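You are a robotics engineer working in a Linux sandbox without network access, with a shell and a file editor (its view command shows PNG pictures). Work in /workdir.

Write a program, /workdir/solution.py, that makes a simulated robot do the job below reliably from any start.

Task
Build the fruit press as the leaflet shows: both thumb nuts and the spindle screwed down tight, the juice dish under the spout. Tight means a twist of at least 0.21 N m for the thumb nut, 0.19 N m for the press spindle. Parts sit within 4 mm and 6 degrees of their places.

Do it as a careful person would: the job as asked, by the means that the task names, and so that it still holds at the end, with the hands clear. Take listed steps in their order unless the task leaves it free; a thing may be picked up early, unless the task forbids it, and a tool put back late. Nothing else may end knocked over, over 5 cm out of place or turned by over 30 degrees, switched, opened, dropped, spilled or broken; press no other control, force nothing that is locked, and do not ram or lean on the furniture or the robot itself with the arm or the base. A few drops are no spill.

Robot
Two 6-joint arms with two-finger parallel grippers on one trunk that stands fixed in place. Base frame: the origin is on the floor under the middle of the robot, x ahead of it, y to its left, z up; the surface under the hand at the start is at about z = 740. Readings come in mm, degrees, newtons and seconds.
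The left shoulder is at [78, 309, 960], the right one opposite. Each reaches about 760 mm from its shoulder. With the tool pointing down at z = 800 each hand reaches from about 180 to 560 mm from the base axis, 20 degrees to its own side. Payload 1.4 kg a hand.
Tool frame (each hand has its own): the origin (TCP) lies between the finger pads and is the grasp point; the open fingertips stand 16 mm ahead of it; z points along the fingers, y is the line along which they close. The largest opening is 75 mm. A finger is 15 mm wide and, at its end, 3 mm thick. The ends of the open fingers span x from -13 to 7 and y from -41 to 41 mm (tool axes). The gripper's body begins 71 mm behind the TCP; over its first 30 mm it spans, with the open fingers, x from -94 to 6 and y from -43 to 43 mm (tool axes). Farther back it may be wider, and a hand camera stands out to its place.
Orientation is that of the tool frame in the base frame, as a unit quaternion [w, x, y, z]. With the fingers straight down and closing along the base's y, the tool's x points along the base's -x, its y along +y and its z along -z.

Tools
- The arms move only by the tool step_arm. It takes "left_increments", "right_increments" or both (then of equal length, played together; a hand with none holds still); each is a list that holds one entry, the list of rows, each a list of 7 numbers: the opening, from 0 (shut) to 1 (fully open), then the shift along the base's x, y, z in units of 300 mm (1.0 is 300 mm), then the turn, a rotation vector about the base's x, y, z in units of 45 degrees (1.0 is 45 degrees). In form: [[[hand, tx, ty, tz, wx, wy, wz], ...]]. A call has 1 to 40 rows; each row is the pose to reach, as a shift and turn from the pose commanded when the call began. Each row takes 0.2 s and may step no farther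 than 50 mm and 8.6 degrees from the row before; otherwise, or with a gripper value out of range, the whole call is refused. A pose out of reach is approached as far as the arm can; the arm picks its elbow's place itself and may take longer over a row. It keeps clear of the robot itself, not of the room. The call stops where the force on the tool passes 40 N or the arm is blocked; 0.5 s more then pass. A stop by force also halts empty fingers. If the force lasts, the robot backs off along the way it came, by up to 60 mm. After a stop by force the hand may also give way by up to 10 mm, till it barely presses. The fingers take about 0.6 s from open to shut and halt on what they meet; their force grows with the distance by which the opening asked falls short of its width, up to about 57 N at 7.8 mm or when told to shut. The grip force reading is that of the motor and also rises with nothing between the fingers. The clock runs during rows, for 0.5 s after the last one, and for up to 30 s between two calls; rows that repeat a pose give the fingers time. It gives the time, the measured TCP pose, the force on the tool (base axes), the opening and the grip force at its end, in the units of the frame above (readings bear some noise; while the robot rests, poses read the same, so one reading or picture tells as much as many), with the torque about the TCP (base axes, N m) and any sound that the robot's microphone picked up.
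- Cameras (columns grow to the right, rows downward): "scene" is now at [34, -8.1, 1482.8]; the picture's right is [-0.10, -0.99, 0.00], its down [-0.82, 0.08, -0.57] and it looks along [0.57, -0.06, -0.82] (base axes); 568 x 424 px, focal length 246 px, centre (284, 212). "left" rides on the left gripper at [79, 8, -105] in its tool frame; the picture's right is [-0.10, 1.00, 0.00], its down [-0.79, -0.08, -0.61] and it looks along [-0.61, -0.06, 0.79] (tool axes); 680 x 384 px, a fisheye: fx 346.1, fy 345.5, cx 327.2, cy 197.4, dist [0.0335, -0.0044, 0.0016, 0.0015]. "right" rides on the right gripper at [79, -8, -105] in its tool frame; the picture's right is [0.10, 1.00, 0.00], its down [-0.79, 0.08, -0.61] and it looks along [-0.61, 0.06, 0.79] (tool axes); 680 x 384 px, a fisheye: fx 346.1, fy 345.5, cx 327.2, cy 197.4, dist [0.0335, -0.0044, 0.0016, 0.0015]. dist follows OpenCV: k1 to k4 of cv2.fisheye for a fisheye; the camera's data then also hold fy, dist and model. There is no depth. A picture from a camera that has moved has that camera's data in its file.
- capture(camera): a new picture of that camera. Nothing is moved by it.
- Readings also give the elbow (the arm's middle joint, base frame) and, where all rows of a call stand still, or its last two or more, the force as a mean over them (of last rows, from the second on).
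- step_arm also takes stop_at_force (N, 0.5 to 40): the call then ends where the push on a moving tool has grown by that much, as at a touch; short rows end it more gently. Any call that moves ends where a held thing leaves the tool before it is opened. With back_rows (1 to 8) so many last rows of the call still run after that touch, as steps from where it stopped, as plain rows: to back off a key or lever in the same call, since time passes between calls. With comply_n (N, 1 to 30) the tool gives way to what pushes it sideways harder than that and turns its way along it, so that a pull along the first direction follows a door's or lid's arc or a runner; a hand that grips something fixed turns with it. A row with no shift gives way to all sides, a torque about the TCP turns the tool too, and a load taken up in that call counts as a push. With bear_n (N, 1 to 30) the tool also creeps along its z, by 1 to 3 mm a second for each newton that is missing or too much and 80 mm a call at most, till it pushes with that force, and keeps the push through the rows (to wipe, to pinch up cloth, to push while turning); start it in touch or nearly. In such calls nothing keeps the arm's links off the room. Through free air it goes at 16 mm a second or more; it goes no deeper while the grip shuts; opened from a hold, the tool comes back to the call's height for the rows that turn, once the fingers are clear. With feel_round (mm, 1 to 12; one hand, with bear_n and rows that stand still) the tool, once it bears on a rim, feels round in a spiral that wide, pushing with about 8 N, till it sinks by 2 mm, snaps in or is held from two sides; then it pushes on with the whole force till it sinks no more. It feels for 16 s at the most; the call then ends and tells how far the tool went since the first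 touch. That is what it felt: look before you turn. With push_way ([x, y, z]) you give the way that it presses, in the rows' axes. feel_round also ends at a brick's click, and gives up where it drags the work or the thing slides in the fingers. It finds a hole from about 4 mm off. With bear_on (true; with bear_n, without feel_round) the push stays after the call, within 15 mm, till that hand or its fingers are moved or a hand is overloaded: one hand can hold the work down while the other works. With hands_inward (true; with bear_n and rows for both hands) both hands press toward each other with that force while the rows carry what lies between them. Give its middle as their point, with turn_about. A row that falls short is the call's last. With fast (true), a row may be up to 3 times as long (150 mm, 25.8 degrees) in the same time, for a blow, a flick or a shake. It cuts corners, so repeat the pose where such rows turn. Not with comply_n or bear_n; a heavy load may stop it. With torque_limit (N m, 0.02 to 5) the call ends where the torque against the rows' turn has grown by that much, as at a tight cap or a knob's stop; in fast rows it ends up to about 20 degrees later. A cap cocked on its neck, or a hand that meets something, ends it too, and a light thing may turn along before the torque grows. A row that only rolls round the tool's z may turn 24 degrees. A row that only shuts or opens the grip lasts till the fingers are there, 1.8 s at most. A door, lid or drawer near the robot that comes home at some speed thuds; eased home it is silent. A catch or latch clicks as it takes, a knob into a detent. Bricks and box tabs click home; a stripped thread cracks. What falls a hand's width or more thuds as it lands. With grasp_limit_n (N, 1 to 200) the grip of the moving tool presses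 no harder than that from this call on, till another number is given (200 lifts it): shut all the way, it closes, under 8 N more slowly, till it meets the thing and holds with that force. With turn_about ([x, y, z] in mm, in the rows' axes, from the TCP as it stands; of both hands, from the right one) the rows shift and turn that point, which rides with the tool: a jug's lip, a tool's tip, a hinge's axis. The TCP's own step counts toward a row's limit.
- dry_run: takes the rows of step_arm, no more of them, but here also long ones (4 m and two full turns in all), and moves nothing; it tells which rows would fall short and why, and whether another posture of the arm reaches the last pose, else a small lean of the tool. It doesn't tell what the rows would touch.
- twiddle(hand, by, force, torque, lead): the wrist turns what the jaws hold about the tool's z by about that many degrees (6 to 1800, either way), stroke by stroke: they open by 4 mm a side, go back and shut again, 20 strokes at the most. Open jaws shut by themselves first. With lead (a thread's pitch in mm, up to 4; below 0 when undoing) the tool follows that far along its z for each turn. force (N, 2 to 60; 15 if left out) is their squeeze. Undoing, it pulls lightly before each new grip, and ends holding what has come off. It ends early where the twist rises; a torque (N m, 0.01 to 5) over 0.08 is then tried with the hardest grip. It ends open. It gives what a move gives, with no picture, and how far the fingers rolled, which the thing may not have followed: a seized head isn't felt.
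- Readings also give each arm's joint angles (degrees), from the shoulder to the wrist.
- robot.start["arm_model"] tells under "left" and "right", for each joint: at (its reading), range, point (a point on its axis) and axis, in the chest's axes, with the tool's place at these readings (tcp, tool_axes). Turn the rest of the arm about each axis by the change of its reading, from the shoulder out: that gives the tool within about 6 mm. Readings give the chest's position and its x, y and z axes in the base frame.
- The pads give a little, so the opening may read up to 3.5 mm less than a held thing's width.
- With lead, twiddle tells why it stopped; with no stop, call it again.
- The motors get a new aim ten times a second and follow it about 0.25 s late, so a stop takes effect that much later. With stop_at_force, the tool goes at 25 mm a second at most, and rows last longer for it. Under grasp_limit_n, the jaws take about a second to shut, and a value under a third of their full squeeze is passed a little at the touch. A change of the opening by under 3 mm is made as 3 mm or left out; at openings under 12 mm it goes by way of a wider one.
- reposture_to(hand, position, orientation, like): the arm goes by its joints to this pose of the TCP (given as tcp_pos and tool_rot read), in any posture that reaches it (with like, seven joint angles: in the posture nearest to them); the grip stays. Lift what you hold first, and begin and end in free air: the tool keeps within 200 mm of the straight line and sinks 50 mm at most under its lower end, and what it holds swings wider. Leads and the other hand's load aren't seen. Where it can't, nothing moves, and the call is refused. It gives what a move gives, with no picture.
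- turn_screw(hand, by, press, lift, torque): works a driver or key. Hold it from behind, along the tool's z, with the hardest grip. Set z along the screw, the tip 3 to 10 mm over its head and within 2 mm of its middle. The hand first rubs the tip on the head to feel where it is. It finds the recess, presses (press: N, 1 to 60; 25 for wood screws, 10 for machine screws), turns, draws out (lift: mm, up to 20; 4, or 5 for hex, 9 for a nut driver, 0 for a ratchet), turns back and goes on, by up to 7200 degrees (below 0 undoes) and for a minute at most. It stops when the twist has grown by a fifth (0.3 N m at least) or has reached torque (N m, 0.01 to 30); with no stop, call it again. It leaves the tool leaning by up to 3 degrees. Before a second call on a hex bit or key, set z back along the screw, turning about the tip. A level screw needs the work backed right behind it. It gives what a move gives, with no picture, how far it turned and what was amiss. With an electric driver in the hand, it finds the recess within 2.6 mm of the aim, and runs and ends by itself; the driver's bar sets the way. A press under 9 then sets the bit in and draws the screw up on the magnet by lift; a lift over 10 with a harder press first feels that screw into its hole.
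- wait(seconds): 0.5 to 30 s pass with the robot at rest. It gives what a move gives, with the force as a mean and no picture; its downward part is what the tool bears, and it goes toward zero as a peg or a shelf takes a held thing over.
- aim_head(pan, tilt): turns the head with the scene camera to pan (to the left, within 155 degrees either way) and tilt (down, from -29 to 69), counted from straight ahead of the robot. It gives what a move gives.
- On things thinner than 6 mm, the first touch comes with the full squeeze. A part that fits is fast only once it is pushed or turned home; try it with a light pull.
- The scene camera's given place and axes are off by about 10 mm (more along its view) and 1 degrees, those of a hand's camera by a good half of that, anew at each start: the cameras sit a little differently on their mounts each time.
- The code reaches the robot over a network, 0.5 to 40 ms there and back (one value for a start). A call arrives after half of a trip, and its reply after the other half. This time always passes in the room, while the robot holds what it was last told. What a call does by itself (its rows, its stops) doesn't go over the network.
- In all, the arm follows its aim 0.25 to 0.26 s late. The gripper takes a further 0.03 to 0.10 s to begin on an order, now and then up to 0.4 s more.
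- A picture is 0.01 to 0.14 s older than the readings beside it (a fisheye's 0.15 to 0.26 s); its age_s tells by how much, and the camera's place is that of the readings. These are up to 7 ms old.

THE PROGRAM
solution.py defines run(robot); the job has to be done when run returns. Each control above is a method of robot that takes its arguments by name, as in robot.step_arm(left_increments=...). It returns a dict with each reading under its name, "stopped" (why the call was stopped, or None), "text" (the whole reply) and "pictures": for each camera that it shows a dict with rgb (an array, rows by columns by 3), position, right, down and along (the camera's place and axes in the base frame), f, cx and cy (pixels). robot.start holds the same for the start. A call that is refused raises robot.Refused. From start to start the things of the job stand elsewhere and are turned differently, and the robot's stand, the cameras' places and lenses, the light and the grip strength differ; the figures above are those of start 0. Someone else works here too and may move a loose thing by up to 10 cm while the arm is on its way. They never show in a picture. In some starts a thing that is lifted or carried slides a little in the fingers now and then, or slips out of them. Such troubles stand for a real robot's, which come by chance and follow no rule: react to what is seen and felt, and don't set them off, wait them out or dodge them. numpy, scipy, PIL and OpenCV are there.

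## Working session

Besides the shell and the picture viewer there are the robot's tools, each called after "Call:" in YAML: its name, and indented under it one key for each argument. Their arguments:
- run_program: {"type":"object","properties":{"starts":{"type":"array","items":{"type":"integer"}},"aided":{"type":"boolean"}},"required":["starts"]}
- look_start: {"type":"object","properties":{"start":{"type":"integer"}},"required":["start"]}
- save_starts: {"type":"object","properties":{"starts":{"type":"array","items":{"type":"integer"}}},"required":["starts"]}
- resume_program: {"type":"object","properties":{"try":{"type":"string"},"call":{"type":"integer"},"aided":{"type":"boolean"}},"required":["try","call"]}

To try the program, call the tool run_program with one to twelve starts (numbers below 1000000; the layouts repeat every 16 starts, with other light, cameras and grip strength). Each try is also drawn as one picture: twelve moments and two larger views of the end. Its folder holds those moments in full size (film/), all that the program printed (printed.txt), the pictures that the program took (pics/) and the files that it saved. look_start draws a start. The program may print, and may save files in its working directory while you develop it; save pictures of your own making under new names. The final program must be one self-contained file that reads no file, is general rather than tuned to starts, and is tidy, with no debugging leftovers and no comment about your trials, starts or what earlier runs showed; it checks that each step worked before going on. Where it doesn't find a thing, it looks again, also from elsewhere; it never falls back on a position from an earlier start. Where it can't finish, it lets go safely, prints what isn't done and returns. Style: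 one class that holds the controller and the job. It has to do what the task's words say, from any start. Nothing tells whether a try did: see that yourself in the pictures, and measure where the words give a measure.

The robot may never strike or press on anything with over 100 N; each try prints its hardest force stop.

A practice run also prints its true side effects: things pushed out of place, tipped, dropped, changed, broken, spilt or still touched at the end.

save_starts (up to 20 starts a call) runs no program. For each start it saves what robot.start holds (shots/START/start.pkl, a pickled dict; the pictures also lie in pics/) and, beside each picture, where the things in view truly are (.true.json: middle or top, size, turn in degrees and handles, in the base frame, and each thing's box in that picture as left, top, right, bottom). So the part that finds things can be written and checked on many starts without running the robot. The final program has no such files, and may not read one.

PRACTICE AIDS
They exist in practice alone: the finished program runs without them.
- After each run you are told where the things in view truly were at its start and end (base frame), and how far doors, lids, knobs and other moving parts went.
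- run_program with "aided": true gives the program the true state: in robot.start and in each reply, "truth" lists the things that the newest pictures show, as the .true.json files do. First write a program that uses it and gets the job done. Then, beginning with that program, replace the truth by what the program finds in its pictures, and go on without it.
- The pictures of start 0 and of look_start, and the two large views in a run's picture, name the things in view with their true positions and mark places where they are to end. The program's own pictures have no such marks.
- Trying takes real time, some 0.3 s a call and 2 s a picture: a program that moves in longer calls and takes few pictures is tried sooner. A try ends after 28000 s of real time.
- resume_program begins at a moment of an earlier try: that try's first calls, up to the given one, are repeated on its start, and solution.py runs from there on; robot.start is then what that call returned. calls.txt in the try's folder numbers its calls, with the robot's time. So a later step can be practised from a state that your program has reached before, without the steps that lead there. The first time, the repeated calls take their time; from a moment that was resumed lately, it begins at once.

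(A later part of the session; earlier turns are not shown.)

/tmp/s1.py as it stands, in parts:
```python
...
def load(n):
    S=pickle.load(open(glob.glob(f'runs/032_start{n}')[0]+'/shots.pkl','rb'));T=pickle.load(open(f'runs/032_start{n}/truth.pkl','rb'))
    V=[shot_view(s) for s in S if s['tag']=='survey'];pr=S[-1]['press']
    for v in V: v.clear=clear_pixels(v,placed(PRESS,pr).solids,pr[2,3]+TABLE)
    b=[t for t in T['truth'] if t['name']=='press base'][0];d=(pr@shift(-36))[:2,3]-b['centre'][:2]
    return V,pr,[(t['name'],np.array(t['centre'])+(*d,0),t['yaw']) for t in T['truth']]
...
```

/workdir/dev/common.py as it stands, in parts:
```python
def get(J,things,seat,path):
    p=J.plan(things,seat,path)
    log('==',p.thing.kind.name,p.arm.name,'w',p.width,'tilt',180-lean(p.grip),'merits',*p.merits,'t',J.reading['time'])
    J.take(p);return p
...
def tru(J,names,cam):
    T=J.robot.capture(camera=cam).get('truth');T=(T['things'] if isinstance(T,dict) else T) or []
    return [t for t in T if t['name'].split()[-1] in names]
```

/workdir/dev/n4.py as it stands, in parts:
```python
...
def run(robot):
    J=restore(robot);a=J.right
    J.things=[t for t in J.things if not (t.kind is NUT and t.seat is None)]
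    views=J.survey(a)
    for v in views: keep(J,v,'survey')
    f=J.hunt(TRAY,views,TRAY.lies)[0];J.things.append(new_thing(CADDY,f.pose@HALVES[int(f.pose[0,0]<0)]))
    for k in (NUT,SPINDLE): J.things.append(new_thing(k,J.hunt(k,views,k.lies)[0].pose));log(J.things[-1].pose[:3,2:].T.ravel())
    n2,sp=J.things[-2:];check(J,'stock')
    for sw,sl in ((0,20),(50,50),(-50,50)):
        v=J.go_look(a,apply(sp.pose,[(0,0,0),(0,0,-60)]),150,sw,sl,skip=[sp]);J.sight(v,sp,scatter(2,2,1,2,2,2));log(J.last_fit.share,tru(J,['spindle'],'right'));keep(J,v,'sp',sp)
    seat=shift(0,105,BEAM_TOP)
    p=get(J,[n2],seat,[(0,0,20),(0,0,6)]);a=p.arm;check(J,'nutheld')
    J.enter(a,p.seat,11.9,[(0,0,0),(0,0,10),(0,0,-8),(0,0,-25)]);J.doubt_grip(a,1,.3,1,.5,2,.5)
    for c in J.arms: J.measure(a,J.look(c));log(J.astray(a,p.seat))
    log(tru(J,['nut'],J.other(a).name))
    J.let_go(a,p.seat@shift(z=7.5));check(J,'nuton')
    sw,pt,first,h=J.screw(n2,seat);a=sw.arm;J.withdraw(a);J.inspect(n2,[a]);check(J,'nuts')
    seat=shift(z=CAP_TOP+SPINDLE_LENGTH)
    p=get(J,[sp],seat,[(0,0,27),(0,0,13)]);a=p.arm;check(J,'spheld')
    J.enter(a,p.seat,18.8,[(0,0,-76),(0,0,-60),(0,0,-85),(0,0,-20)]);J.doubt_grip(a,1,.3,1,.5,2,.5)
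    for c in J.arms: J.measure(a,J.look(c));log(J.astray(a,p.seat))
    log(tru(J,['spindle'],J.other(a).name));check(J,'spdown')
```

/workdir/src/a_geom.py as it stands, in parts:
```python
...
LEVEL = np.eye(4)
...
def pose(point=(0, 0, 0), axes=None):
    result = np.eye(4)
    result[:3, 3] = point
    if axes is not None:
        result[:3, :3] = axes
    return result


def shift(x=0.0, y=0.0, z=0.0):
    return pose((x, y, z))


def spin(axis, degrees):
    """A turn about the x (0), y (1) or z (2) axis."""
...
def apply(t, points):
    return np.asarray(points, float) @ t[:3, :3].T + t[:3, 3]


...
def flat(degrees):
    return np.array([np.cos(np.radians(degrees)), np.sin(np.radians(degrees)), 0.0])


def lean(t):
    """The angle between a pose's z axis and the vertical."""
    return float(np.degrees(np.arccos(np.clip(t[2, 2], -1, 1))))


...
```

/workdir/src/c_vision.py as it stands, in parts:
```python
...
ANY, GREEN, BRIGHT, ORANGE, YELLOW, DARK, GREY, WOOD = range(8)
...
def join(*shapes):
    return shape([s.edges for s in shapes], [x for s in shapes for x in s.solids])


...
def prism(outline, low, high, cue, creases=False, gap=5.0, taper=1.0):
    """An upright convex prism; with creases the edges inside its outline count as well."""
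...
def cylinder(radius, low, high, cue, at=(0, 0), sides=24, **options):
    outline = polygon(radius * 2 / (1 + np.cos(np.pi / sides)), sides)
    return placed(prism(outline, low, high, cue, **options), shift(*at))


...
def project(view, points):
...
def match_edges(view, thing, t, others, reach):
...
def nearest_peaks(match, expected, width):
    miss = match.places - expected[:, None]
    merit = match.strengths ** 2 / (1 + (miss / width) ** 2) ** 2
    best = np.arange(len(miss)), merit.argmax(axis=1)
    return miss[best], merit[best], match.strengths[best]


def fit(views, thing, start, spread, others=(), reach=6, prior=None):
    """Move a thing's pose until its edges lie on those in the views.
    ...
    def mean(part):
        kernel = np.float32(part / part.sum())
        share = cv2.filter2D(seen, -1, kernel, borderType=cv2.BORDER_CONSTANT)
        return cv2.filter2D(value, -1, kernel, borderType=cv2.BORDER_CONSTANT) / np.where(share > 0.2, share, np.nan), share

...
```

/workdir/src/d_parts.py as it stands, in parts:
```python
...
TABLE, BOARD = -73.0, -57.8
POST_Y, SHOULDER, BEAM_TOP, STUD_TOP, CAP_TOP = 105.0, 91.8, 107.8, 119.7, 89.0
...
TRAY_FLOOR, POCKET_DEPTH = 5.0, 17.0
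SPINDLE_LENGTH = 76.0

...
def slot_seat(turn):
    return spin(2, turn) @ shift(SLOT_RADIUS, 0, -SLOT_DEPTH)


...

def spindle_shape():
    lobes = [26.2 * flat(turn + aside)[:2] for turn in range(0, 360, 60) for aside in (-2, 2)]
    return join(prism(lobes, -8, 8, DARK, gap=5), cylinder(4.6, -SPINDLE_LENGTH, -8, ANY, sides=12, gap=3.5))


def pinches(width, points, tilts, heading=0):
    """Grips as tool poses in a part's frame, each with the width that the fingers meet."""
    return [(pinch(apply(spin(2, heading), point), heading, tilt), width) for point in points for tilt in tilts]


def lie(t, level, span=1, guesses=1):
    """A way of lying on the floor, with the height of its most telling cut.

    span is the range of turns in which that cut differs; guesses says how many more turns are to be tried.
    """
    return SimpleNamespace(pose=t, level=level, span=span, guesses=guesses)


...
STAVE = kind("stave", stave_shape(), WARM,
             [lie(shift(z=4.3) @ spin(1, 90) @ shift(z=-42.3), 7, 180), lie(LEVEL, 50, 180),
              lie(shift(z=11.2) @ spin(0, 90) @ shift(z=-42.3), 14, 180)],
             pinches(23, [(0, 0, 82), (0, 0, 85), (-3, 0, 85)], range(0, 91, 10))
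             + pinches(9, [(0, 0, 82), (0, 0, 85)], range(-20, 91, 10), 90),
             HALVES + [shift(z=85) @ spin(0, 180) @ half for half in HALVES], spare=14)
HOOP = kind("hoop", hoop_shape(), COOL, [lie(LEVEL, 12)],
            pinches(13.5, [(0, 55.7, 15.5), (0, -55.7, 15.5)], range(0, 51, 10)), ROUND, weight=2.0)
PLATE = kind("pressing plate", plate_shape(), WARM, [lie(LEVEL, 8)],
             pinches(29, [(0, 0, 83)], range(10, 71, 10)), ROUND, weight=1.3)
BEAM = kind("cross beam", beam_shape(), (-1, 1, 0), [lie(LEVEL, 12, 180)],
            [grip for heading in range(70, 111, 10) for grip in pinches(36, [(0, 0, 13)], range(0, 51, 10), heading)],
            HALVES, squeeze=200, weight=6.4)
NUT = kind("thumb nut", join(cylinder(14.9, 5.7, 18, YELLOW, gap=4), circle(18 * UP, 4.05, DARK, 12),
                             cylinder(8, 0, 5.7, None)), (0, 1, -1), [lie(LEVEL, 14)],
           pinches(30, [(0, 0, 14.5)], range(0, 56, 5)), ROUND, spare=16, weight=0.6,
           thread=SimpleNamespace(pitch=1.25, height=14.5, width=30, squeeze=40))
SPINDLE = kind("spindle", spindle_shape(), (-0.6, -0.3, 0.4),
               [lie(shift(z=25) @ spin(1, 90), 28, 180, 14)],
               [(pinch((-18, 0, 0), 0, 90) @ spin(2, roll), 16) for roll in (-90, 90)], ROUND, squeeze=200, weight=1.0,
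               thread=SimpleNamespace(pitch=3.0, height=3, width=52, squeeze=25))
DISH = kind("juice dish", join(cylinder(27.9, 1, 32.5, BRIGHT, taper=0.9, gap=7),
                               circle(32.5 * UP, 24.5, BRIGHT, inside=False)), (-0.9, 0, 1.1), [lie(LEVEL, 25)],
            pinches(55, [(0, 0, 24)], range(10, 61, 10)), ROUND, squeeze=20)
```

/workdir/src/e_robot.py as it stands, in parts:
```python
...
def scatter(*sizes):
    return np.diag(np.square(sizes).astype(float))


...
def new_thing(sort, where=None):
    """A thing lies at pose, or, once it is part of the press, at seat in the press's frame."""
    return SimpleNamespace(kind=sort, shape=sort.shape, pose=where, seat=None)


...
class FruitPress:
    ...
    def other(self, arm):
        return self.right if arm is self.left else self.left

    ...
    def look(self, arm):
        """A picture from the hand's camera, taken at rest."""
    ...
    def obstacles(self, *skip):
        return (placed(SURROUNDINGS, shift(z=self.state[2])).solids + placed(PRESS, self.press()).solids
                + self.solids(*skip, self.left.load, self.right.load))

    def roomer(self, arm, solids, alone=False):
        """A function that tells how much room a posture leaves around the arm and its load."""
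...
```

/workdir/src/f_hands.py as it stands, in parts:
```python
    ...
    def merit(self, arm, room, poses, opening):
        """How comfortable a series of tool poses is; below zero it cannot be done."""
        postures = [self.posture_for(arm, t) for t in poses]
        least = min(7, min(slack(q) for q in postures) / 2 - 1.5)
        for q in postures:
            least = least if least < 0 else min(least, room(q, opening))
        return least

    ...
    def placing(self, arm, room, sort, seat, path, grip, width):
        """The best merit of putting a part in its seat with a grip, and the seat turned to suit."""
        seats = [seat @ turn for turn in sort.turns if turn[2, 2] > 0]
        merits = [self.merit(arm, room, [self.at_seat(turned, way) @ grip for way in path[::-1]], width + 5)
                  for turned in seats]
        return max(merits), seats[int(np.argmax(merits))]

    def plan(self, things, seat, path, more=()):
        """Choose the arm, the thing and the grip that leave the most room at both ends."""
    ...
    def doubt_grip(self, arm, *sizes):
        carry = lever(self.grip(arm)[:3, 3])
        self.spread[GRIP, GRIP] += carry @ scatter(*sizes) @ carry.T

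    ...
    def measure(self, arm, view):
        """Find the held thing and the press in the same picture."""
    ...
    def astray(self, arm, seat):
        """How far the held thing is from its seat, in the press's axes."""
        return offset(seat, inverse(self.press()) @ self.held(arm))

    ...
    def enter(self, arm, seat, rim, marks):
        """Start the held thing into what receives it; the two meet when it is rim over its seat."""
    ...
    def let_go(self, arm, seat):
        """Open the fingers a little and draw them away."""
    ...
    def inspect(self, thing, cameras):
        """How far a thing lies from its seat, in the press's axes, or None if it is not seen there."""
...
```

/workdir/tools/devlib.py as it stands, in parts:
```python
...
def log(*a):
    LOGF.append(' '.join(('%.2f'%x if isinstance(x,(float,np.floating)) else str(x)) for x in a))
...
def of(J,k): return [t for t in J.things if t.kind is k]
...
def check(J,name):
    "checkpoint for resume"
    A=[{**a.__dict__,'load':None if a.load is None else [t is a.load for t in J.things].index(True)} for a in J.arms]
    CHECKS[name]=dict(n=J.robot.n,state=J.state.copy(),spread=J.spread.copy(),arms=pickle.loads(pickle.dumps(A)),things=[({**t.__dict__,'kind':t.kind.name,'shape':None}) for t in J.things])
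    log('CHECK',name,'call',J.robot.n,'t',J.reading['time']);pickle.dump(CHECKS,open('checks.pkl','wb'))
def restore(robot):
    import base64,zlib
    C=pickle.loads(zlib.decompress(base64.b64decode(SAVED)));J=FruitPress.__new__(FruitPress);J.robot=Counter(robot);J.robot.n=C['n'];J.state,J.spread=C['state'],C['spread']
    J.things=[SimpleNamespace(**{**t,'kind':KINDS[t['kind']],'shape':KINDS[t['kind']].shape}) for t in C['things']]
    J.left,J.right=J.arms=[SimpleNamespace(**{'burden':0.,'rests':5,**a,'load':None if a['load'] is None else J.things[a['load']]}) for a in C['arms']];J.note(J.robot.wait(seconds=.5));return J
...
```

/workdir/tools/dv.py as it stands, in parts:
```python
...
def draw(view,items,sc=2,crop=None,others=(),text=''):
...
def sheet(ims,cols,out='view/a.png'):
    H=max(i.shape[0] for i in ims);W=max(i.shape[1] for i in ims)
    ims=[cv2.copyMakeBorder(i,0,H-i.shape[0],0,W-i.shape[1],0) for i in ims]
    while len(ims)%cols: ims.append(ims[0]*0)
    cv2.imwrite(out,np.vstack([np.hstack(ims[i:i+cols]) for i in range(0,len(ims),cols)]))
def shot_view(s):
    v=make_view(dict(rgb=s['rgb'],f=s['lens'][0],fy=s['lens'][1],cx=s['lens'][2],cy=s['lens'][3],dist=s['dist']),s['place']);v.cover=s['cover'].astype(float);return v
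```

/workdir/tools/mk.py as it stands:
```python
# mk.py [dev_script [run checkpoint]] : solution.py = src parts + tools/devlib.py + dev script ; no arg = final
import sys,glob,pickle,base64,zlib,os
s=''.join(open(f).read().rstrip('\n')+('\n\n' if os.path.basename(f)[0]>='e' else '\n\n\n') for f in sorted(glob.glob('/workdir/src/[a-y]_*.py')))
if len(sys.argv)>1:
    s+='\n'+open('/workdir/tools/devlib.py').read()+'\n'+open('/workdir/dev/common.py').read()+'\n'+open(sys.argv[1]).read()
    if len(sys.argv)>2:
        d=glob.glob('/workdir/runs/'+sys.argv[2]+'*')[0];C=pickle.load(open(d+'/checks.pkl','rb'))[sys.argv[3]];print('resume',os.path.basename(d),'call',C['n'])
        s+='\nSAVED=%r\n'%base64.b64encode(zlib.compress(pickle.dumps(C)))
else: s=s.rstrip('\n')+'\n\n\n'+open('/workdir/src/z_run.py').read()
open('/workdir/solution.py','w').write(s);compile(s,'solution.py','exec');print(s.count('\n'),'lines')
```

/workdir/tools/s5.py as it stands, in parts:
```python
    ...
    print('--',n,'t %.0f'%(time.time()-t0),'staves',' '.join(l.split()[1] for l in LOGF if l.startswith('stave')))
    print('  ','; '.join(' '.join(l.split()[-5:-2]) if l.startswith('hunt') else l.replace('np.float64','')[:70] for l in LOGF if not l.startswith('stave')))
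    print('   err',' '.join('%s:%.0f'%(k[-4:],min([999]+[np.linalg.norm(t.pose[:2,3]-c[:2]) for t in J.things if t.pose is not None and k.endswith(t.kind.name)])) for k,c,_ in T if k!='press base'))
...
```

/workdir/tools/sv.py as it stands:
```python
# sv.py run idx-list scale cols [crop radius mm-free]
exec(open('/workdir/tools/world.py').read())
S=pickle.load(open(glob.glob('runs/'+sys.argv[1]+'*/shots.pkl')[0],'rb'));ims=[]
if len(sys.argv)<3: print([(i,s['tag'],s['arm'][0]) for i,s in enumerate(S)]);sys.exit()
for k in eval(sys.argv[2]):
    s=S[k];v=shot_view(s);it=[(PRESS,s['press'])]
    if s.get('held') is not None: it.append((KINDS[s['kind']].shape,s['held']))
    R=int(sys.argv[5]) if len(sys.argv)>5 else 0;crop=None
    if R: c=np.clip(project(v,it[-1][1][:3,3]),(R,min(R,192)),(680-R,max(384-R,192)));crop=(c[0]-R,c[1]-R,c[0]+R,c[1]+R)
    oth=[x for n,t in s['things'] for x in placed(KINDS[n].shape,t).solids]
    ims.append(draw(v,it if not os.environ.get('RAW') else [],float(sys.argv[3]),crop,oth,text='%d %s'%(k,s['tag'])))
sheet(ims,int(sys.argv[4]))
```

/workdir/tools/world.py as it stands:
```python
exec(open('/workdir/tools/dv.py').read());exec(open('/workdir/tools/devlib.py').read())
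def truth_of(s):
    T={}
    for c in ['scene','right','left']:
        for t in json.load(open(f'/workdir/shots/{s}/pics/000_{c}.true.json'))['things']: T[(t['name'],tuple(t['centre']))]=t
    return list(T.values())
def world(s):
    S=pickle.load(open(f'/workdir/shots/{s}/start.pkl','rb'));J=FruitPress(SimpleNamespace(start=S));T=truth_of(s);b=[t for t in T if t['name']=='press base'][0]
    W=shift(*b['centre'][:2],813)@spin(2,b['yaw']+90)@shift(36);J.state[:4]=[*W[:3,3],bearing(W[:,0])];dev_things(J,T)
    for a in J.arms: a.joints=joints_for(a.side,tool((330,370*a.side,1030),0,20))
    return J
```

View /workdir/view/a.png

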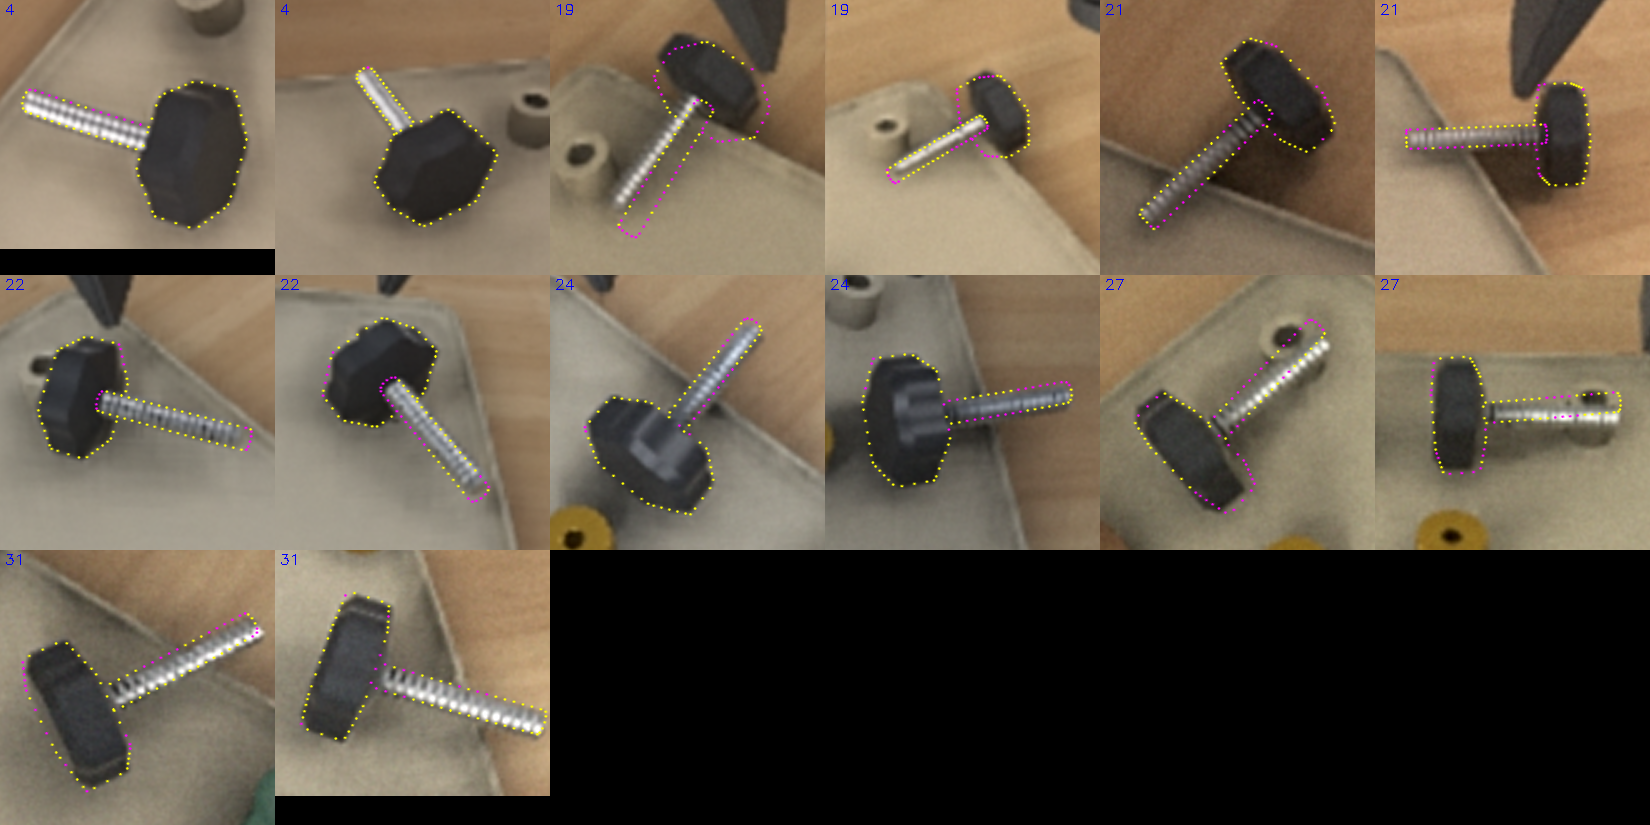

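```bash
cd /workdir; sed -i 's/f=J.hunt(TRAY,views,TRAY.lies)\[0\]/f=J.hunt(TRAY,views,TRAY.lies)/; s/J.hunt(k,views,k.lies)\[0\].pose/J.hunt(k,views,k.lies).pose/' dev/n4.py; python tools/mk.py dev/n4.py 031 nut1
```

```text
resume 031_start4 call 455
1569 lines
```

Call:
resume_program:
  try: "031_start4"
  call: 455
  aided: true

```text
start 4: the program ran to its end; ended at 1243 s after 122 calls; force stops 0; side effects: press spindle is still touched; picture: runs/034_start4/film.png
truly, at the start (base frame, mm): press base middle [407.0, -89.0, 836.0], turned -84.0 degrees; beech stave middle [520.0, 319.0, 787.0], turned -89.0 degrees; beech stave middle [521.0, 269.0, 787.0], turned -89.0 degrees; beech stave middle [522.0, 219.0, 787.0], turned -89.0 degrees; beech stave middle [523.0, 169.0, 787.0], turned -89.0 degrees; beech stave middle [524.0, 119.0, 787.0], turned -89.0 degrees; beech stave middle [455.0, 318.0, 787.0], turned -89.0 degrees; beech stave middle [456.0, 268.0, 787.0], turned -89.0 degrees; beech stave middle [457.0, 218.0, 787.0], turned -89.0 degrees; beech stave middle [458.0, 168.0, 787.0], turned -89.0 degrees; beech stave middle [459.0, 118.0, 787.0], turned -89.0 degrees; steel hoop middle [338.0, 165.0, 752.0], turned -89.0 degrees; pressing plate middle [488.0, -320.0, 789.0], turned -90.0 degrees; cross beam middle [293.0, -390.0, 753.0], turned -90.0 degrees; juice dish middle [345.0, 283.0, 761.0], turned 44.0 degrees; thumb nut middle [395.0, -308.0, 754.0], turned 92.0 degrees
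truly, at the end (base frame, mm): press base middle [407.0, -89.0, 836.0], turned -84.0 degrees; beech stave middle [392.0, -90.0, 842.0], turned 96.0 degrees; beech stave middle [405.0, -118.0, 842.0], turned -47.0 degrees; beech stave middle [479.0, -51.0, 842.0], turned -48.0 degrees; beech stave middle [491.0, -79.0, 842.0], turned -84.0 degrees; beech stave middle [485.0, -109.0, 842.0], turned -120.0 degrees; beech stave middle [399.0, -60.0, 842.0], turned 60.0 degrees; beech stave middle [421.0, -40.0, 842.0], turned -156.0 degrees; beech stave middle [452.0, -36.0, 842.0], turned -10.0 degrees; beech stave middle [462.0, -130.0, 842.0], turned -156.0 degrees; steel hoop middle [440.0, -84.0, 880.0], turned -69.0 degrees; pressing plate middle [442.0, -83.0, 858.0], turned -84.0 degrees; cross beam middle [442.0, -84.0, 913.0], turned -84.0 degrees; juice dish middle [345.0, 283.0, 761.0], turned 44.0 degrees; thumb nut middle [453.0, -189.0, 930.0], turned -54.0 degrees; thumb nut middle [430.0, 20.0, 930.0], turned -75.0 degrees
Traceback (most recent call last):
  File "solution.py", line 1473, in run
    try: f(robot)
         ~^^^^^^^
  File "solution.py", line 1564, in run
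    p=get(J,[sp],seat,[(0,0,27),(0,0,13)]);a=p.arm;check(J,'spheld')
  File "solution.py", line 1525, in get
    J.take(p);return p
    ~~~~~~^^^
  File "solution.py", line 1306, in take
    raise Trouble("the fingers missed the %s" % sort.name)
<run_path>.Trouble: the fingers missed the spindle
```

```bash
cd /workdir; cut -c1-230 runs/034*/out.txt | sed 's/np.float64//g' | tail -70
```

```text
 #0 #1 #2 #3
hunt tray 0.18/0.75/199
hunt thumb nut 0.70/0.90/113
[   0.02   -0.02    1.    350.98 -513.08  743.09]
hunt spindle 0.22/0.87/144 0.22/0.80/134 0.22/0.38/74 0.22/0.36/86
[  -0.97   -0.25   -0.    444.8  -414.65  770.23]
CHECK stock call 467 t 954.90
0.71 [{'name': 'press spindle', 'centre': [486.0, -403.0, 772.0], 'size': [54.0, 54.0, 85.0], 'yaw': 105.0, 'tilt': 90, 'foot_top_z': [740.0, 804.0]}] #4
0.72 [{'name': 'press spindle', 'centre': [486.0, -403.0, 772.0], 'size': [54.0, 54.0, 85.0], 'yaw': 105.0, 'tilt': 90, 'foot_top_z': [740.0, 804.0]}] #5
0.61 [{'name': 'press spindle', 'centre': [486.0, -403.0, 772.0], 'size': [54.0, 54.0, 85.0], 'yaw': 105.0, 'tilt': 90, 'foot_top_z': [740.0, 804.0]}] #6
== thumb nut right w 30 tilt 20.00 merits 0.15 7 t 976.50
sight thumb nut True 1.00 [ 0.72  1.41 -0.36 -0.12 -0.05 -0.03] #7
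at grasp [ 1.95 -2.58  4.19 -0.6  -0.61  0.2 ]
shut [ 3.31 -3.15  7.35 -0.63 -0.68 -0.29] F [-1.4  0.4  3.4] T [-0.01 -0.03 -0.01] w 28.30 30.80
lifted F [ 2.1  0.1 -0.5] T [-0.03 -0.04  0.02] w 28.30 30.20
CHECK nutheld call 484 t 990.80
 see right True 0.81 88 True 0.97 33 grip [-4.3  -4.28  1.34  0.82 -0.13 -0.12] sd [1.   0.45 0.8 ] #8
 see left True 0.70 184 False 0.50 14 grip [-4.3  -4.28  1.34  0.82 -0.13 -0.12] sd [1.03 0.53 0.85] #9
 see left True 0.75 146 False 0.44 11 grip [-4.3  -4.28  1.33  0.82 -0.12 -0.12] sd [1.03 0.53 0.85] #10
 see right True 0.85 99 True 1.00 34 grip [-4.35 -4.4   1.44  0.95 -0.15 -0.15] sd [0.77 0.38 0.63] #11
lined up [-0.72 -0.99 14.61 -0.53  0.4  -0.11]
settled None [ 1.02 -0.09  5.94 -0.05 -0.37  0.08] F [1.9 1.7 1.8] T [-0.18  0.11 -0.03] w 28.30 30.00
 see left True 0.75 123 False 0.55 12 grip [-4.35 -4.4   1.44  0.95 -0.14 -0.15] sd [1.59 0.66 1.22] #12
[ 1.01 -0.09  5.94 -0.05 -0.37  0.08]
 see right True 0.90 97 True 0.97 33 grip [-4.03 -4.57  1.23  1.08  0.56 -0.15] sd [0.85 0.41 0.68] #13
[ 0.76 -0.13  6.59 -0.32  0.3   0.07]
[{'name': 'thumb nut', 'centre': [453.0, -189.0, 930.0], 'size': [30.0, 30.0, 18.0], 'yaw': -55.0, 'tilt': 0, 'foot_top_z': [921.0, 939.0]}]
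CHECK nuton call 500 t 1020.70
sweep left 15 31.97 -108.03
None w 28.90 twist -0.04 0.08 rest 7.50 head -107.95 pinch [ 0.8   0.03 -0.53] F [-3.5  2.2 -0.4] T [-0.09 -0.26  0.07] w 28.90 36.60
None w 28.30 twist -0.02 0.05 rest 7.01 head -108.07 pinch [ 0.14 -0.87 -1.49] F [-3.2  1.4 -1.2] T [-0.07 -0.1   0.05] w 28.30 37.10
None w 28.80 twist 0.00 0.04 rest 6.53 head -107.41 pinch [ 0.15 -0.22 -0.  ] F [ 0.1 -1.6 -0.4] T [0.07 0.02 0.04] w 28.60 36.20
None w 28.90 twist -0.02 0.06 rest 6.04 head -108.19 pinch [ 0.31 -0.34 -2.48] F [-5.7  3.  -1. ] T [-0.04 -0.29  0.05] w 28.90 35.80
None w 28.30 twist 0.03 -0.01 rest 5.56 head -107.31 pinch [ 0.06 -1.44  0.02] F [ 1.4 -2.3  0.3] T [ 0.15  0.28 -0.01] w 28.30 37.10
None w 28.90 twist -0.01 0.06 rest 5.07 head -108.04 pinch [ 0.47 -0.89 -0.31] F [-1.2 -0.2 -1. ] T [-0.07 -0.18  0.06] w 28.80 36.80
None w 28.90 twist -0.05 0.10 rest 4.59 head -108.02 pinch [-0.   -1.59 -0.86] F [-8.2  5.1  0.3] T [-0.14 -0.26  0.09] w 28.90 36.60
None w 28.60 twist -0.01 0.06 rest 4.10 head -107.91 pinch [ 0.33 -0.53  0.92] F [-7.6  3.9 -0.2] T [ 0.01 -0.07  0.04] w 28.60 32.90
None w 28.90 twist -0.02 0.07 rest 3.62 head -107.81 pinch [ 0.03 -1.22  0.59] F [ 3.  -3.3  1.3] T [0.17 0.13 0.07] w 28.90 36.40
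None w 28.90 twist -0.00 0.00 rest 3.13 head -108.09 pinch [ 0.41 -0.5  -0.1 ] F [ 3.5 -3.   0.7] T [-0.03 -0.1   0.01] w 28.90 36.30
None w 28.30 twist -0.01 0.08 rest 2.64 head -108.02 pinch [-0.   -1.27 -0.31] F [-7.2  3.6  0.3] T [-0.08 -0.19  0.07] w 28.30 33.30
None w 28.90 twist -0.01 0.06 rest 2.16 head -107.79 pinch [ 0.73 -0.07 -1.98] F [-3.6  2.5  0. ] T [-0.05 -0.26  0.05] w 28.90 36.90
None w 28.90 twist 0.01 0.05 rest 1.67 head -107.85 pinch [ 0.12 -0.65 -0.53] F [-0.3 -0.9  0.4] T [ 0.   -0.2   0.05] w 28.80 32.40
None w 28.30 twist -0.03 0.11 rest 1.19 head -108.30 pinch [ 0.29 -0.7  -1.72] F [-5.5  2.1  0. ] T [-0.18 -0.45  0.1 ] w 28.30 32.80
None w 28.90 twist -0.01 0.07 rest 0.70 head -107.90 pinch [-0.01 -0.88 -1.42] F [-5.   3.7 -0.9] T [-0.12 -0.34  0.06] w 28.90 36.60
None w 28.90 twist 0.01 0.36 rest 0.21 head -105.84 pinch [-0.44 -0.94 -1.96] F [-6.5  4.8  0.4] T [-0.02 -0.09  0.35] w 29.10 34.20
inspect 0.98 41 [-0.32 -0.96 -1.55  0.3  -0.41 -0.01] #14
CHECK nuts call 571 t 1227.80
== spindle right w 16 tilt 90.00 merits 7 7 t 1227.80
sight spindle True 0.55 [ 1.85  1.46 -0.06  0.01  0.09 -0.49] #15
at grasp [ 0.49 -1.24  2.76 -0.15 -0.03  0.26]
shut [-0.58 -0.51  0.54 -0.13 -0.19  0.25] F [ 0.3 -0.2  0.3] T [-0.02  0.01  0.03] w 22.20 54.60
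Traceback (most recent call last):
  File "solution.py", line 1473, in run
    try: f(robot)
         ~^^^^^^^
  File "solution.py", line 1564, in run
    p=get(J,[sp],seat,[(0,0,27),(0,0,13)]);a=p.arm;check(J,'spheld')
  File "solution.py", line 1525, in get
    J.take(p);return p
    ~~~~~~^^^
  File "solution.py", line 1306, in take
    raise Trouble("the fingers missed the %s" % sort.name)
<run_path>.Trouble: the fingers missed the spindle

real 460
```

```bash
cd /workdir; python tools/sv.py 034 "[4,5,6,15]" 2 2 170; ls runs/034*/ runs/034*/film
```

```text
runs/034_start4/:
calls.txt
checks.pkl
film
film.png
out.txt
pics
printed.txt
shots.pkl
solution.py

runs/034_start4/film:
00_940s.png
01_991s.png
02_991s.png
03_1044s.png
04_1044s.png
05_1102s.png
06_1102s.png
07_1164s.png
08_1164s.png
09_1226s.png
10_1226s.png
11_1243s.png
```

View /workdir/view/a.png

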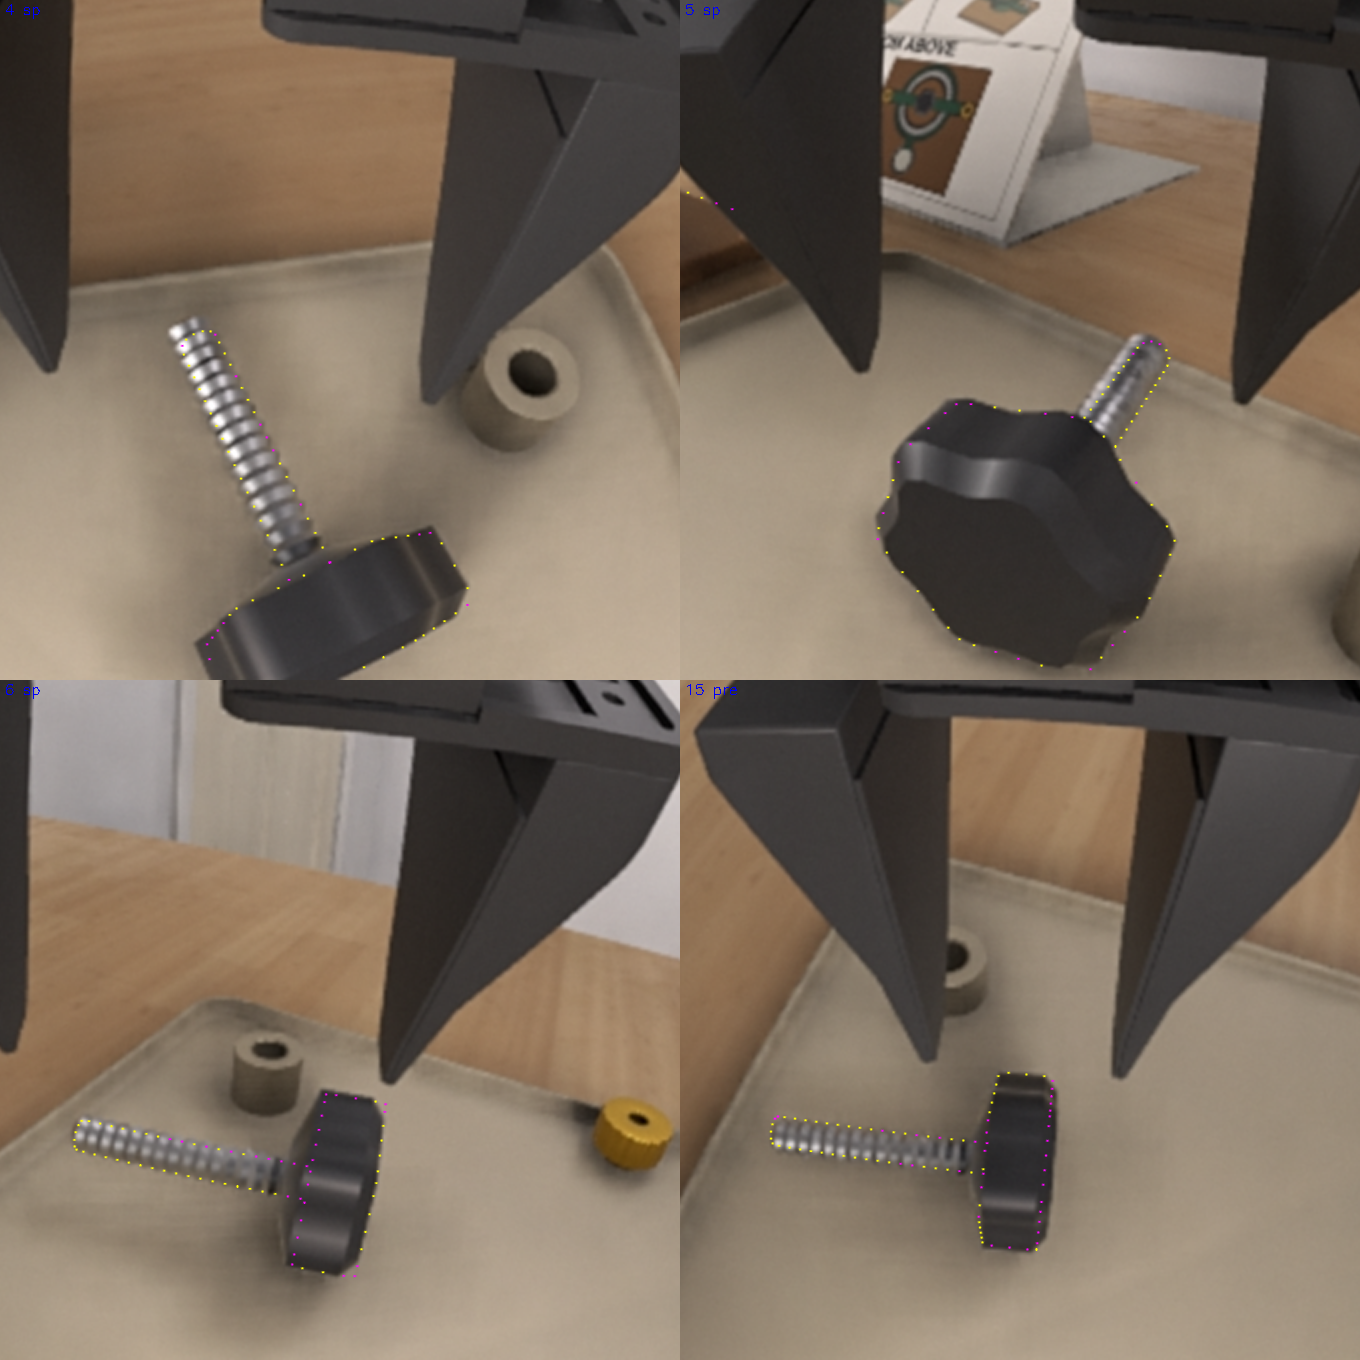

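```bash
cd /workdir; cat > /tmp/sp3.py <<'E'
exec(open('/workdir/tools/world.py').read())
S=pickle.load(open('runs/034_start4/shots.pkl','rb'));K=[4,5,6,15];V=[shot_view(S[k]) for k in K]
def model(R,a,b,c,ch,rs,L,hub):
    lobes=np.array([r*flat(t+s)[:2] for t in range(0,360,60) for s,r in((-a,R),(a,R))])
    return join(prism(lobes,-12,b,DARK,gap=5,taper=hub/R),prism(lobes,b,c,DARK,gap=4),prism(lobes*ch,c,12,DARK,gap=5,taper=1/ch),cylinder(rs,-L,-12,ANY,sides=12,gap=3.5))
P=np.array([26.6,5,-6,8,.88,4.9,73,8.]);st=np.array([.4,1.5,1,1,.03,.25,1,2])
T=[S[k]['held']@shift(z=-2) for k in K]
def score(P,upd=False):
    m=model(*P);tot=0;out=[]
    for i,v in enumerate(V):
        f=fit([v],m,T[i],scatter(2,2,2,2,2,2),(),5)
        mm=match_edges(v,m,f.pose,(),3);miss,merit,s=nearest_peaks(mm,np.zeros(len(mm.index)),1.0);tot+=merit.mean();out.append(round(f.share,2))
        if upd: T[i]=f.pose
    return tot/4,out
best,o=score(P,True);print(best,o)
for it in range(4):
    for j in range(len(P)):
        for sg in (1,-1):
            Q=P.copy();Q[j]+=sg*st[j];s,o2=score(Q)
            if s>best: best,P,o=s,Q,o2;break
    best,o=score(P,True);print(it,best,P,o)
m=model(*P);ims=[]
for v,t in zip(V,T):
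    p=project(v,apply(t,(0,0,-25)));p=np.clip(p,(110,110),(570,274));ims.append(draw(v,[(m,t)],2,(p[0]-110,p[1]-110,p[0]+110,p[1]+110)));print(t[:3,2:].T.ravel())
sheet(ims,4)
E
python /tmp/sp3.py
```

```text
0.31699236984690826 [np.float64(0.75), np.float64(0.63), np.float64(0.84), np.float64(0.68)]
0 0.33835956957076485 [26.6   3.5  -6.    8.    0.85  4.9  73.    6.  ] [np.float64(0.79), np.float64(0.69), np.float64(0.81), np.float64(0.71)]
1 0.33912605817386055 [26.6   3.5  -6.    8.    0.85  4.9  73.    8.  ] [np.float64(0.77), np.float64(0.7), np.float64(0.81), np.float64(0.7)]
2 0.3408324147091939 [26.6   3.5  -6.    8.    0.85  4.9  73.    6.  ] [np.float64(0.79), np.float64(0.7), np.float64(0.81), np.float64(0.72)]
3 0.3413930957650231 [26.6   3.5  -6.    8.    0.85  4.9  73.    4.  ] [np.float64(0.77), np.float64(0.7), np.float64(0.78), np.float64(0.76)]
[  -0.97   -0.23    0.03  445.55 -415.97  770.08]
[  -0.97   -0.23    0.    445.08 -414.86  772.92]
[  -0.97   -0.25    0.01  445.31 -416.12  770.77]
[  -0.97   -0.24    0.01  444.81 -413.21  771.36]
```

View /workdir/view/a.png

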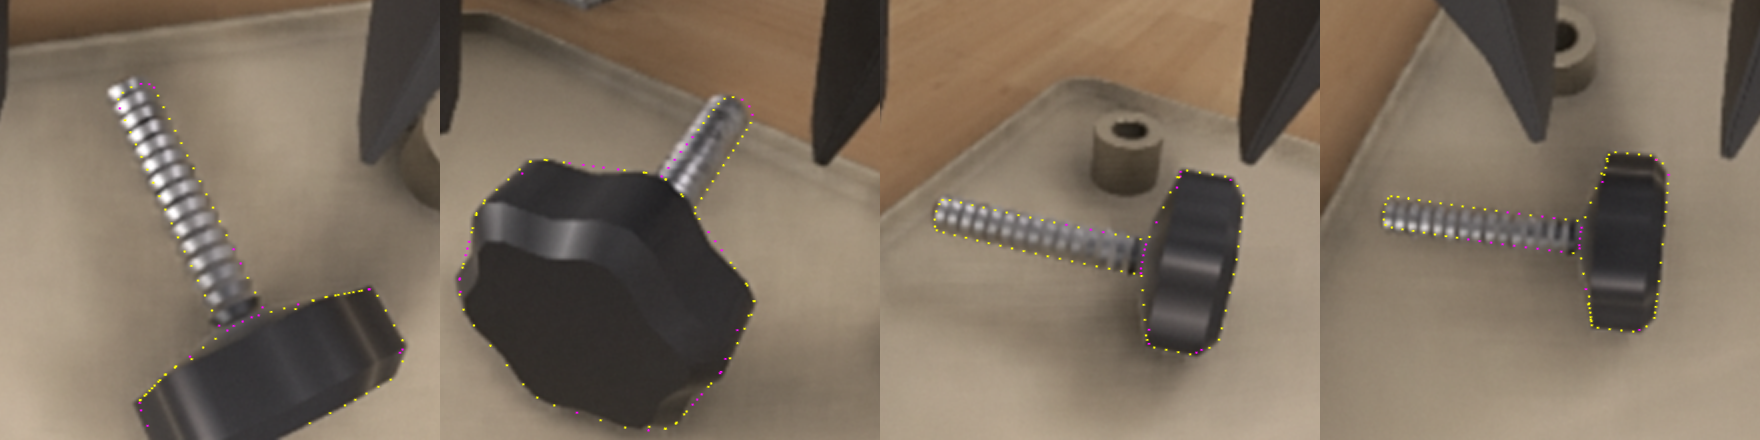

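```bash
cd /workdir; python - <<'E'
p='src/d_parts.py';s=open(p).read()
i=s.index("def spindle_shape");j=s.index("def pinches")
s=s[:i]+'''def spindle_shape():
    lobes = np.array([26.7 * flat(turn + aside)[:2] for turn in range(0, 360, 60) for aside in (-3.5, 3.5)])
    return join(prism(lobes, -12, -6, DARK, taper=0.26), prism(lobes, -6, 8, DARK, gap=4),
                prism(0.85 * lobes, 8, 12, DARK, taper=1 / 0.85),
                cylinder(4.9, -SPINDLE_LENGTH, -12, ANY, sides=12, gap=3.5))


'''+s[j:]
s=s.replace("SPINDLE_LENGTH = 76.0","SPINDLE_LENGTH = 73.0").replace("lie(shift(z=25) @ spin(1, 90), 28, 180, 14)","lie(shift(z=26.5) @ spin(1, 90), 28, 180, 14)")
s=s.replace("spin(2, roll), 16) for roll","spin(2, roll), 24) for roll").replace("pitch=3.0, height=3, width=52","pitch=4.0, height=5, width=54")
open(p,'w').write(s)
E
cat > dev/n5.py <<'E'
@guarded
def run(robot):
    J=restore(robot);sp=of(J,SPINDLE)[0]
    seat=shift(z=CAP_TOP+SPINDLE_LENGTH)
    p=get(J,[sp],seat,[(0,0,27),(0,0,13)]);a=p.arm;check(J,'spheld')
    J.enter(a,p.seat,18.8,[(0,0,-73),(0,0,-60),(0,0,-82),(0,0,-20)]);J.doubt_grip(a,1,.3,1,.5,2,.5)
    for c in J.arms: J.measure(a,J.look(c));log(J.astray(a,p.seat))
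    log(tru(J,['spindle'],J.other(a).name));check(J,'spdown')
    J.let_go(a,p.seat@shift(z=J.astray(a,p.seat)[2]));log(tru(J,['spindle'],J.other(a).name));J.inspect(sp,J.arms);check(J,'spon')
E
python tools/mk.py dev/n5.py 034 nuts
```

```text
resume 034_start4 call 571
1557 lines
```

Call:
resume_program:
  try: "034_start4"
  call: 571
  aided: true

```text
start 4: the program ran to its end; ended at 1280 s after 27 calls; force stops 0; side effects: none; picture: runs/035_start4/film.png
truly, at the start (base frame, mm): press base middle [407.0, -89.0, 836.0], turned -84.0 degrees; beech stave middle [520.0, 319.0, 787.0], turned -89.0 degrees; beech stave middle [521.0, 269.0, 787.0], turned -89.0 degrees; beech stave middle [522.0, 219.0, 787.0], turned -89.0 degrees; beech stave middle [523.0, 169.0, 787.0], turned -89.0 degrees; beech stave middle [524.0, 119.0, 787.0], turned -89.0 degrees; beech stave middle [455.0, 318.0, 787.0], turned -89.0 degrees; beech stave middle [456.0, 268.0, 787.0], turned -89.0 degrees; beech stave middle [457.0, 218.0, 787.0], turned -89.0 degrees; beech stave middle [458.0, 168.0, 787.0], turned -89.0 degrees; beech stave middle [459.0, 118.0, 787.0], turned -89.0 degrees; steel hoop middle [338.0, 165.0, 752.0], turned -89.0 degrees; pressing plate middle [488.0, -320.0, 789.0], turned -90.0 degrees; cross beam middle [293.0, -390.0, 753.0], turned -90.0 degrees; juice dish middle [345.0, 283.0, 761.0], turned 44.0 degrees; thumb nut middle [395.0, -308.0, 754.0], turned 92.0 degrees
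truly, at the end (base frame, mm): press base middle [407.0, -89.0, 836.0], turned -84.0 degrees; beech stave middle [392.0, -90.0, 842.0], turned 96.0 degrees; beech stave middle [405.0, -118.0, 842.0], turned -47.0 degrees; beech stave middle [479.0, -51.0, 842.0], turned -48.0 degrees; beech stave middle [491.0, -79.0, 842.0], turned -84.0 degrees; beech stave middle [485.0, -109.0, 842.0], turned -120.0 degrees; beech stave middle [399.0, -60.0, 842.0], turned 60.0 degrees; beech stave middle [421.0, -40.0, 842.0], turned -156.0 degrees; beech stave middle [432.0, -134.0, 842.0], turned -10.0 degrees; beech stave middle [452.0, -36.0, 842.0], turned -10.0 degrees; beech stave middle [462.0, -130.0, 842.0], turned -156.0 degrees; steel hoop middle [440.0, -84.0, 880.0], turned -69.0 degrees; pressing plate middle [442.0, -83.0, 858.0], turned -84.0 degrees; cross beam middle [442.0, -84.0, 913.0], turned -84.0 degrees; juice dish middle [345.0, 283.0, 761.0], turned 44.0 degrees; thumb nut middle [453.0, -189.0, 930.0], turned -54.0 degrees
```

```bash
cd /workdir; cut -c1-200 runs/035*/out.txt | sed 's/np.float64//g' | tail -50
```

```text
== spindle right w 24 tilt 90.00 merits 7 6.95 t 1229.10
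sight spindle True 0.69 [ 3.35  1.52 -0.24  0.03 -0.03 -0.74] #0
at grasp [ 0.12 -0.6   2.96 -0.32 -0.22  0.09]
shut [-0.95  0.31 -0.34 -0.02  0.13  0.07] F [ 0.1  0.3 -0.4] T [ 0.02 -0.01 -0.03] w 22.20 55.00
lifted F [ 1.   0.2 -1.5] T [-0.01 -0.02  0.04] w 22.20 55.60
CHECK spheld call 579 t 1248.50
 see right True 0.82 133 True 0.79 64 grip [ 0.72 -0.23  1.43  0.13  1.84 -1.4 ] sd [0.79 0.47 0.51] #1
 see left True 0.86 83 True 0.88 84 grip [ 1.08 -0.27  0.6   0.38  3.05 -1.33] sd [0.41 0.48 0.39] #2
 see left True 0.80 63 True 0.79 66 grip [ 1.15 -0.23  0.42  0.44  4.4  -1.39] sd [0.34 0.47 0.33] #3
 see right True 0.81 135 True 0.84 69 grip [ 1.02 -0.25  0.49  0.44  5.59 -1.44] sd [0.32 0.37 0.28] #4
lined up [-1.75 -0.08 26.37 -0.25 -0.24 -3.93]
settled None [ 0.86  0.32 14.82 -0.4  -0.26  0.14] F [-0.6 -0.9  2.6] T [-0.06  0.53  0.07] w 22.20 54.70
 see left True 0.77 56 True 0.82 56 grip [ 2.23 -0.17  0.69  0.24  8.79 -1.59] sd [0.43 1.18 0.39] #5
[ 0.93 -0.95 14.74 -0.5  -0.   -3.07]
 see right True 0.79 119 True 0.78 51 grip [ 1.07 -0.22  0.27  0.25  8.9  -1.57] sd [0.37 0.4  0.31] #6
[ 0.97  0.49 14.71 -0.49  0.02 -3.09]
[]
CHECK spdown call 592 t 1273.90
[]
inspect 0.80 136 [ 1.08  0.49  0.2  -0.7   0.41 -0.74] #7 #8
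CHECK spon call 598 t 1278.50
real 704
```

```bash
cd /workdir; ls shots; cat > /tmp/d1.py <<'E'
exec(open('/workdir/tools/world.py').read())
def built(J,upto=9):
    for k,t in enumerate(of(J,STAVE)): t.seat=slot_seat(36*k)
    for K,s in ((HOOP,shift(z=59.5)),(PLATE,LEVEL),(BEAM,shift(z=SHOULDER))):
        if not of(J,K): J.things.append(new_thing(K,LEVEL))
        of(J,K)[0].seat=s
    J.things=[t for t in J.things if t.kind is not NUT]
    for K,s in ((NUT,shift(0,105,BEAM_TOP)),(NUT,shift(0,-105,BEAM_TOP)),(SPINDLE,shift(z=CAP_TOP+73))):
        J.things.append(new_thing(K,LEVEL));J.things[-1].seat=s
if __name__=='__main__':
  DISH.grips=pinches(55,[(0,0,24)],range(0,71,10))+pinches(55,[(0,0,28)],range(0,71,10))
  for s in range(16):
    J=world(s);built(J);d=of(J,DISH)
    if not d: print(s,'no dish');continue
    seat=shift(-107,0,BOARD);path=[(-16,0,25),(-16,0,3),(0,0,2)];t0=time.time()
    p=J.plan(d,seat,path)
    best=[max(J.placing(a,J.roomer(a,J.obstacles(*d),alone=True),DISH,seat,path,g,w)[0] for g,w in DISH.grips[:8]) for a in J.arms]
    print(s,J.state[[0,1,3]].round(),d[0].pose[:3,3].round(),p and (p.arm.name,round(180-lean(p.grip)),np.round(p.merits,1)),np.round(best,1),'%.0f s'%(time.time()-t0))
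E
python /tmp/d1.py
```

```text
0
1
10
11
12
13
14
15
2
3
4
5
6
7
8
9
0 [516. -47.   1.] [409. 438. 740.] ('left', 60, array([1.7, 0.3])) [3.7 1.4] 1 s
1 [523. -38.  -4.] [409. 362. 745.] ('left', 60, array([2.7, 2. ])) [2. 4.] 1 s
2 [543.  19.  -2.] [374. 419. 745.] ('left', 60, array([2.7, 0.1])) [0.1 3.7] 1 s
3 [456. -43.  -7.] [287. 345. 745.] None [-0.  -0.3] 1 s
4 [443. -85.   6.] [345. 283. 745.] None [-0.2 -0.1] 1 s
5 [ 438. -129.  -91.] [309. 275. 745.] ('left', 60, array([0.7, 0.6])) [ 0.6 -0.3] 1 s
6 [503.  28.  84.] [347. 426. 745.] None [-0.1  5.4] 1 s
7 [469. -40.   0.] [379. 369. 745.] None [-0.8 -0.1] 1 s
8 [513.   2.  -2.] [356. 480. 740.] ('left', 60, array([1.7, 0.2])) [3.5 3.1] 1 s
9 [487. -31.   3.] [406. 438. 740.] None [1.3 3.5] 1 s
10 [485.   4.  -6.] [426. 397. 745.] ('left', 60, array([2.7, 2.5])) [2.5 2.9] 1 s
11 [518. -35.   0.] [443. 345. 745.] ('left', 60, array([2.7, 5.1])) [5.1 3.2] 1 s
12 [507.   7.   4.] [441. 383. 745.] ('left', 60, array([2.7, 0.4])) [0.4 2.9] 1 s
13 [482. -26.   2.] [380. 329. 745.] ('left', 60, array([2.7, 0.6])) [0.6 3.6] 1 s
14 [522.  14.   5.] [445. 487. 740.] None [1.9 1.1] 1 s
15 [470. -40.  -1.] [307. 370. 745.] None [-0.2 -0.1] 1 s
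```

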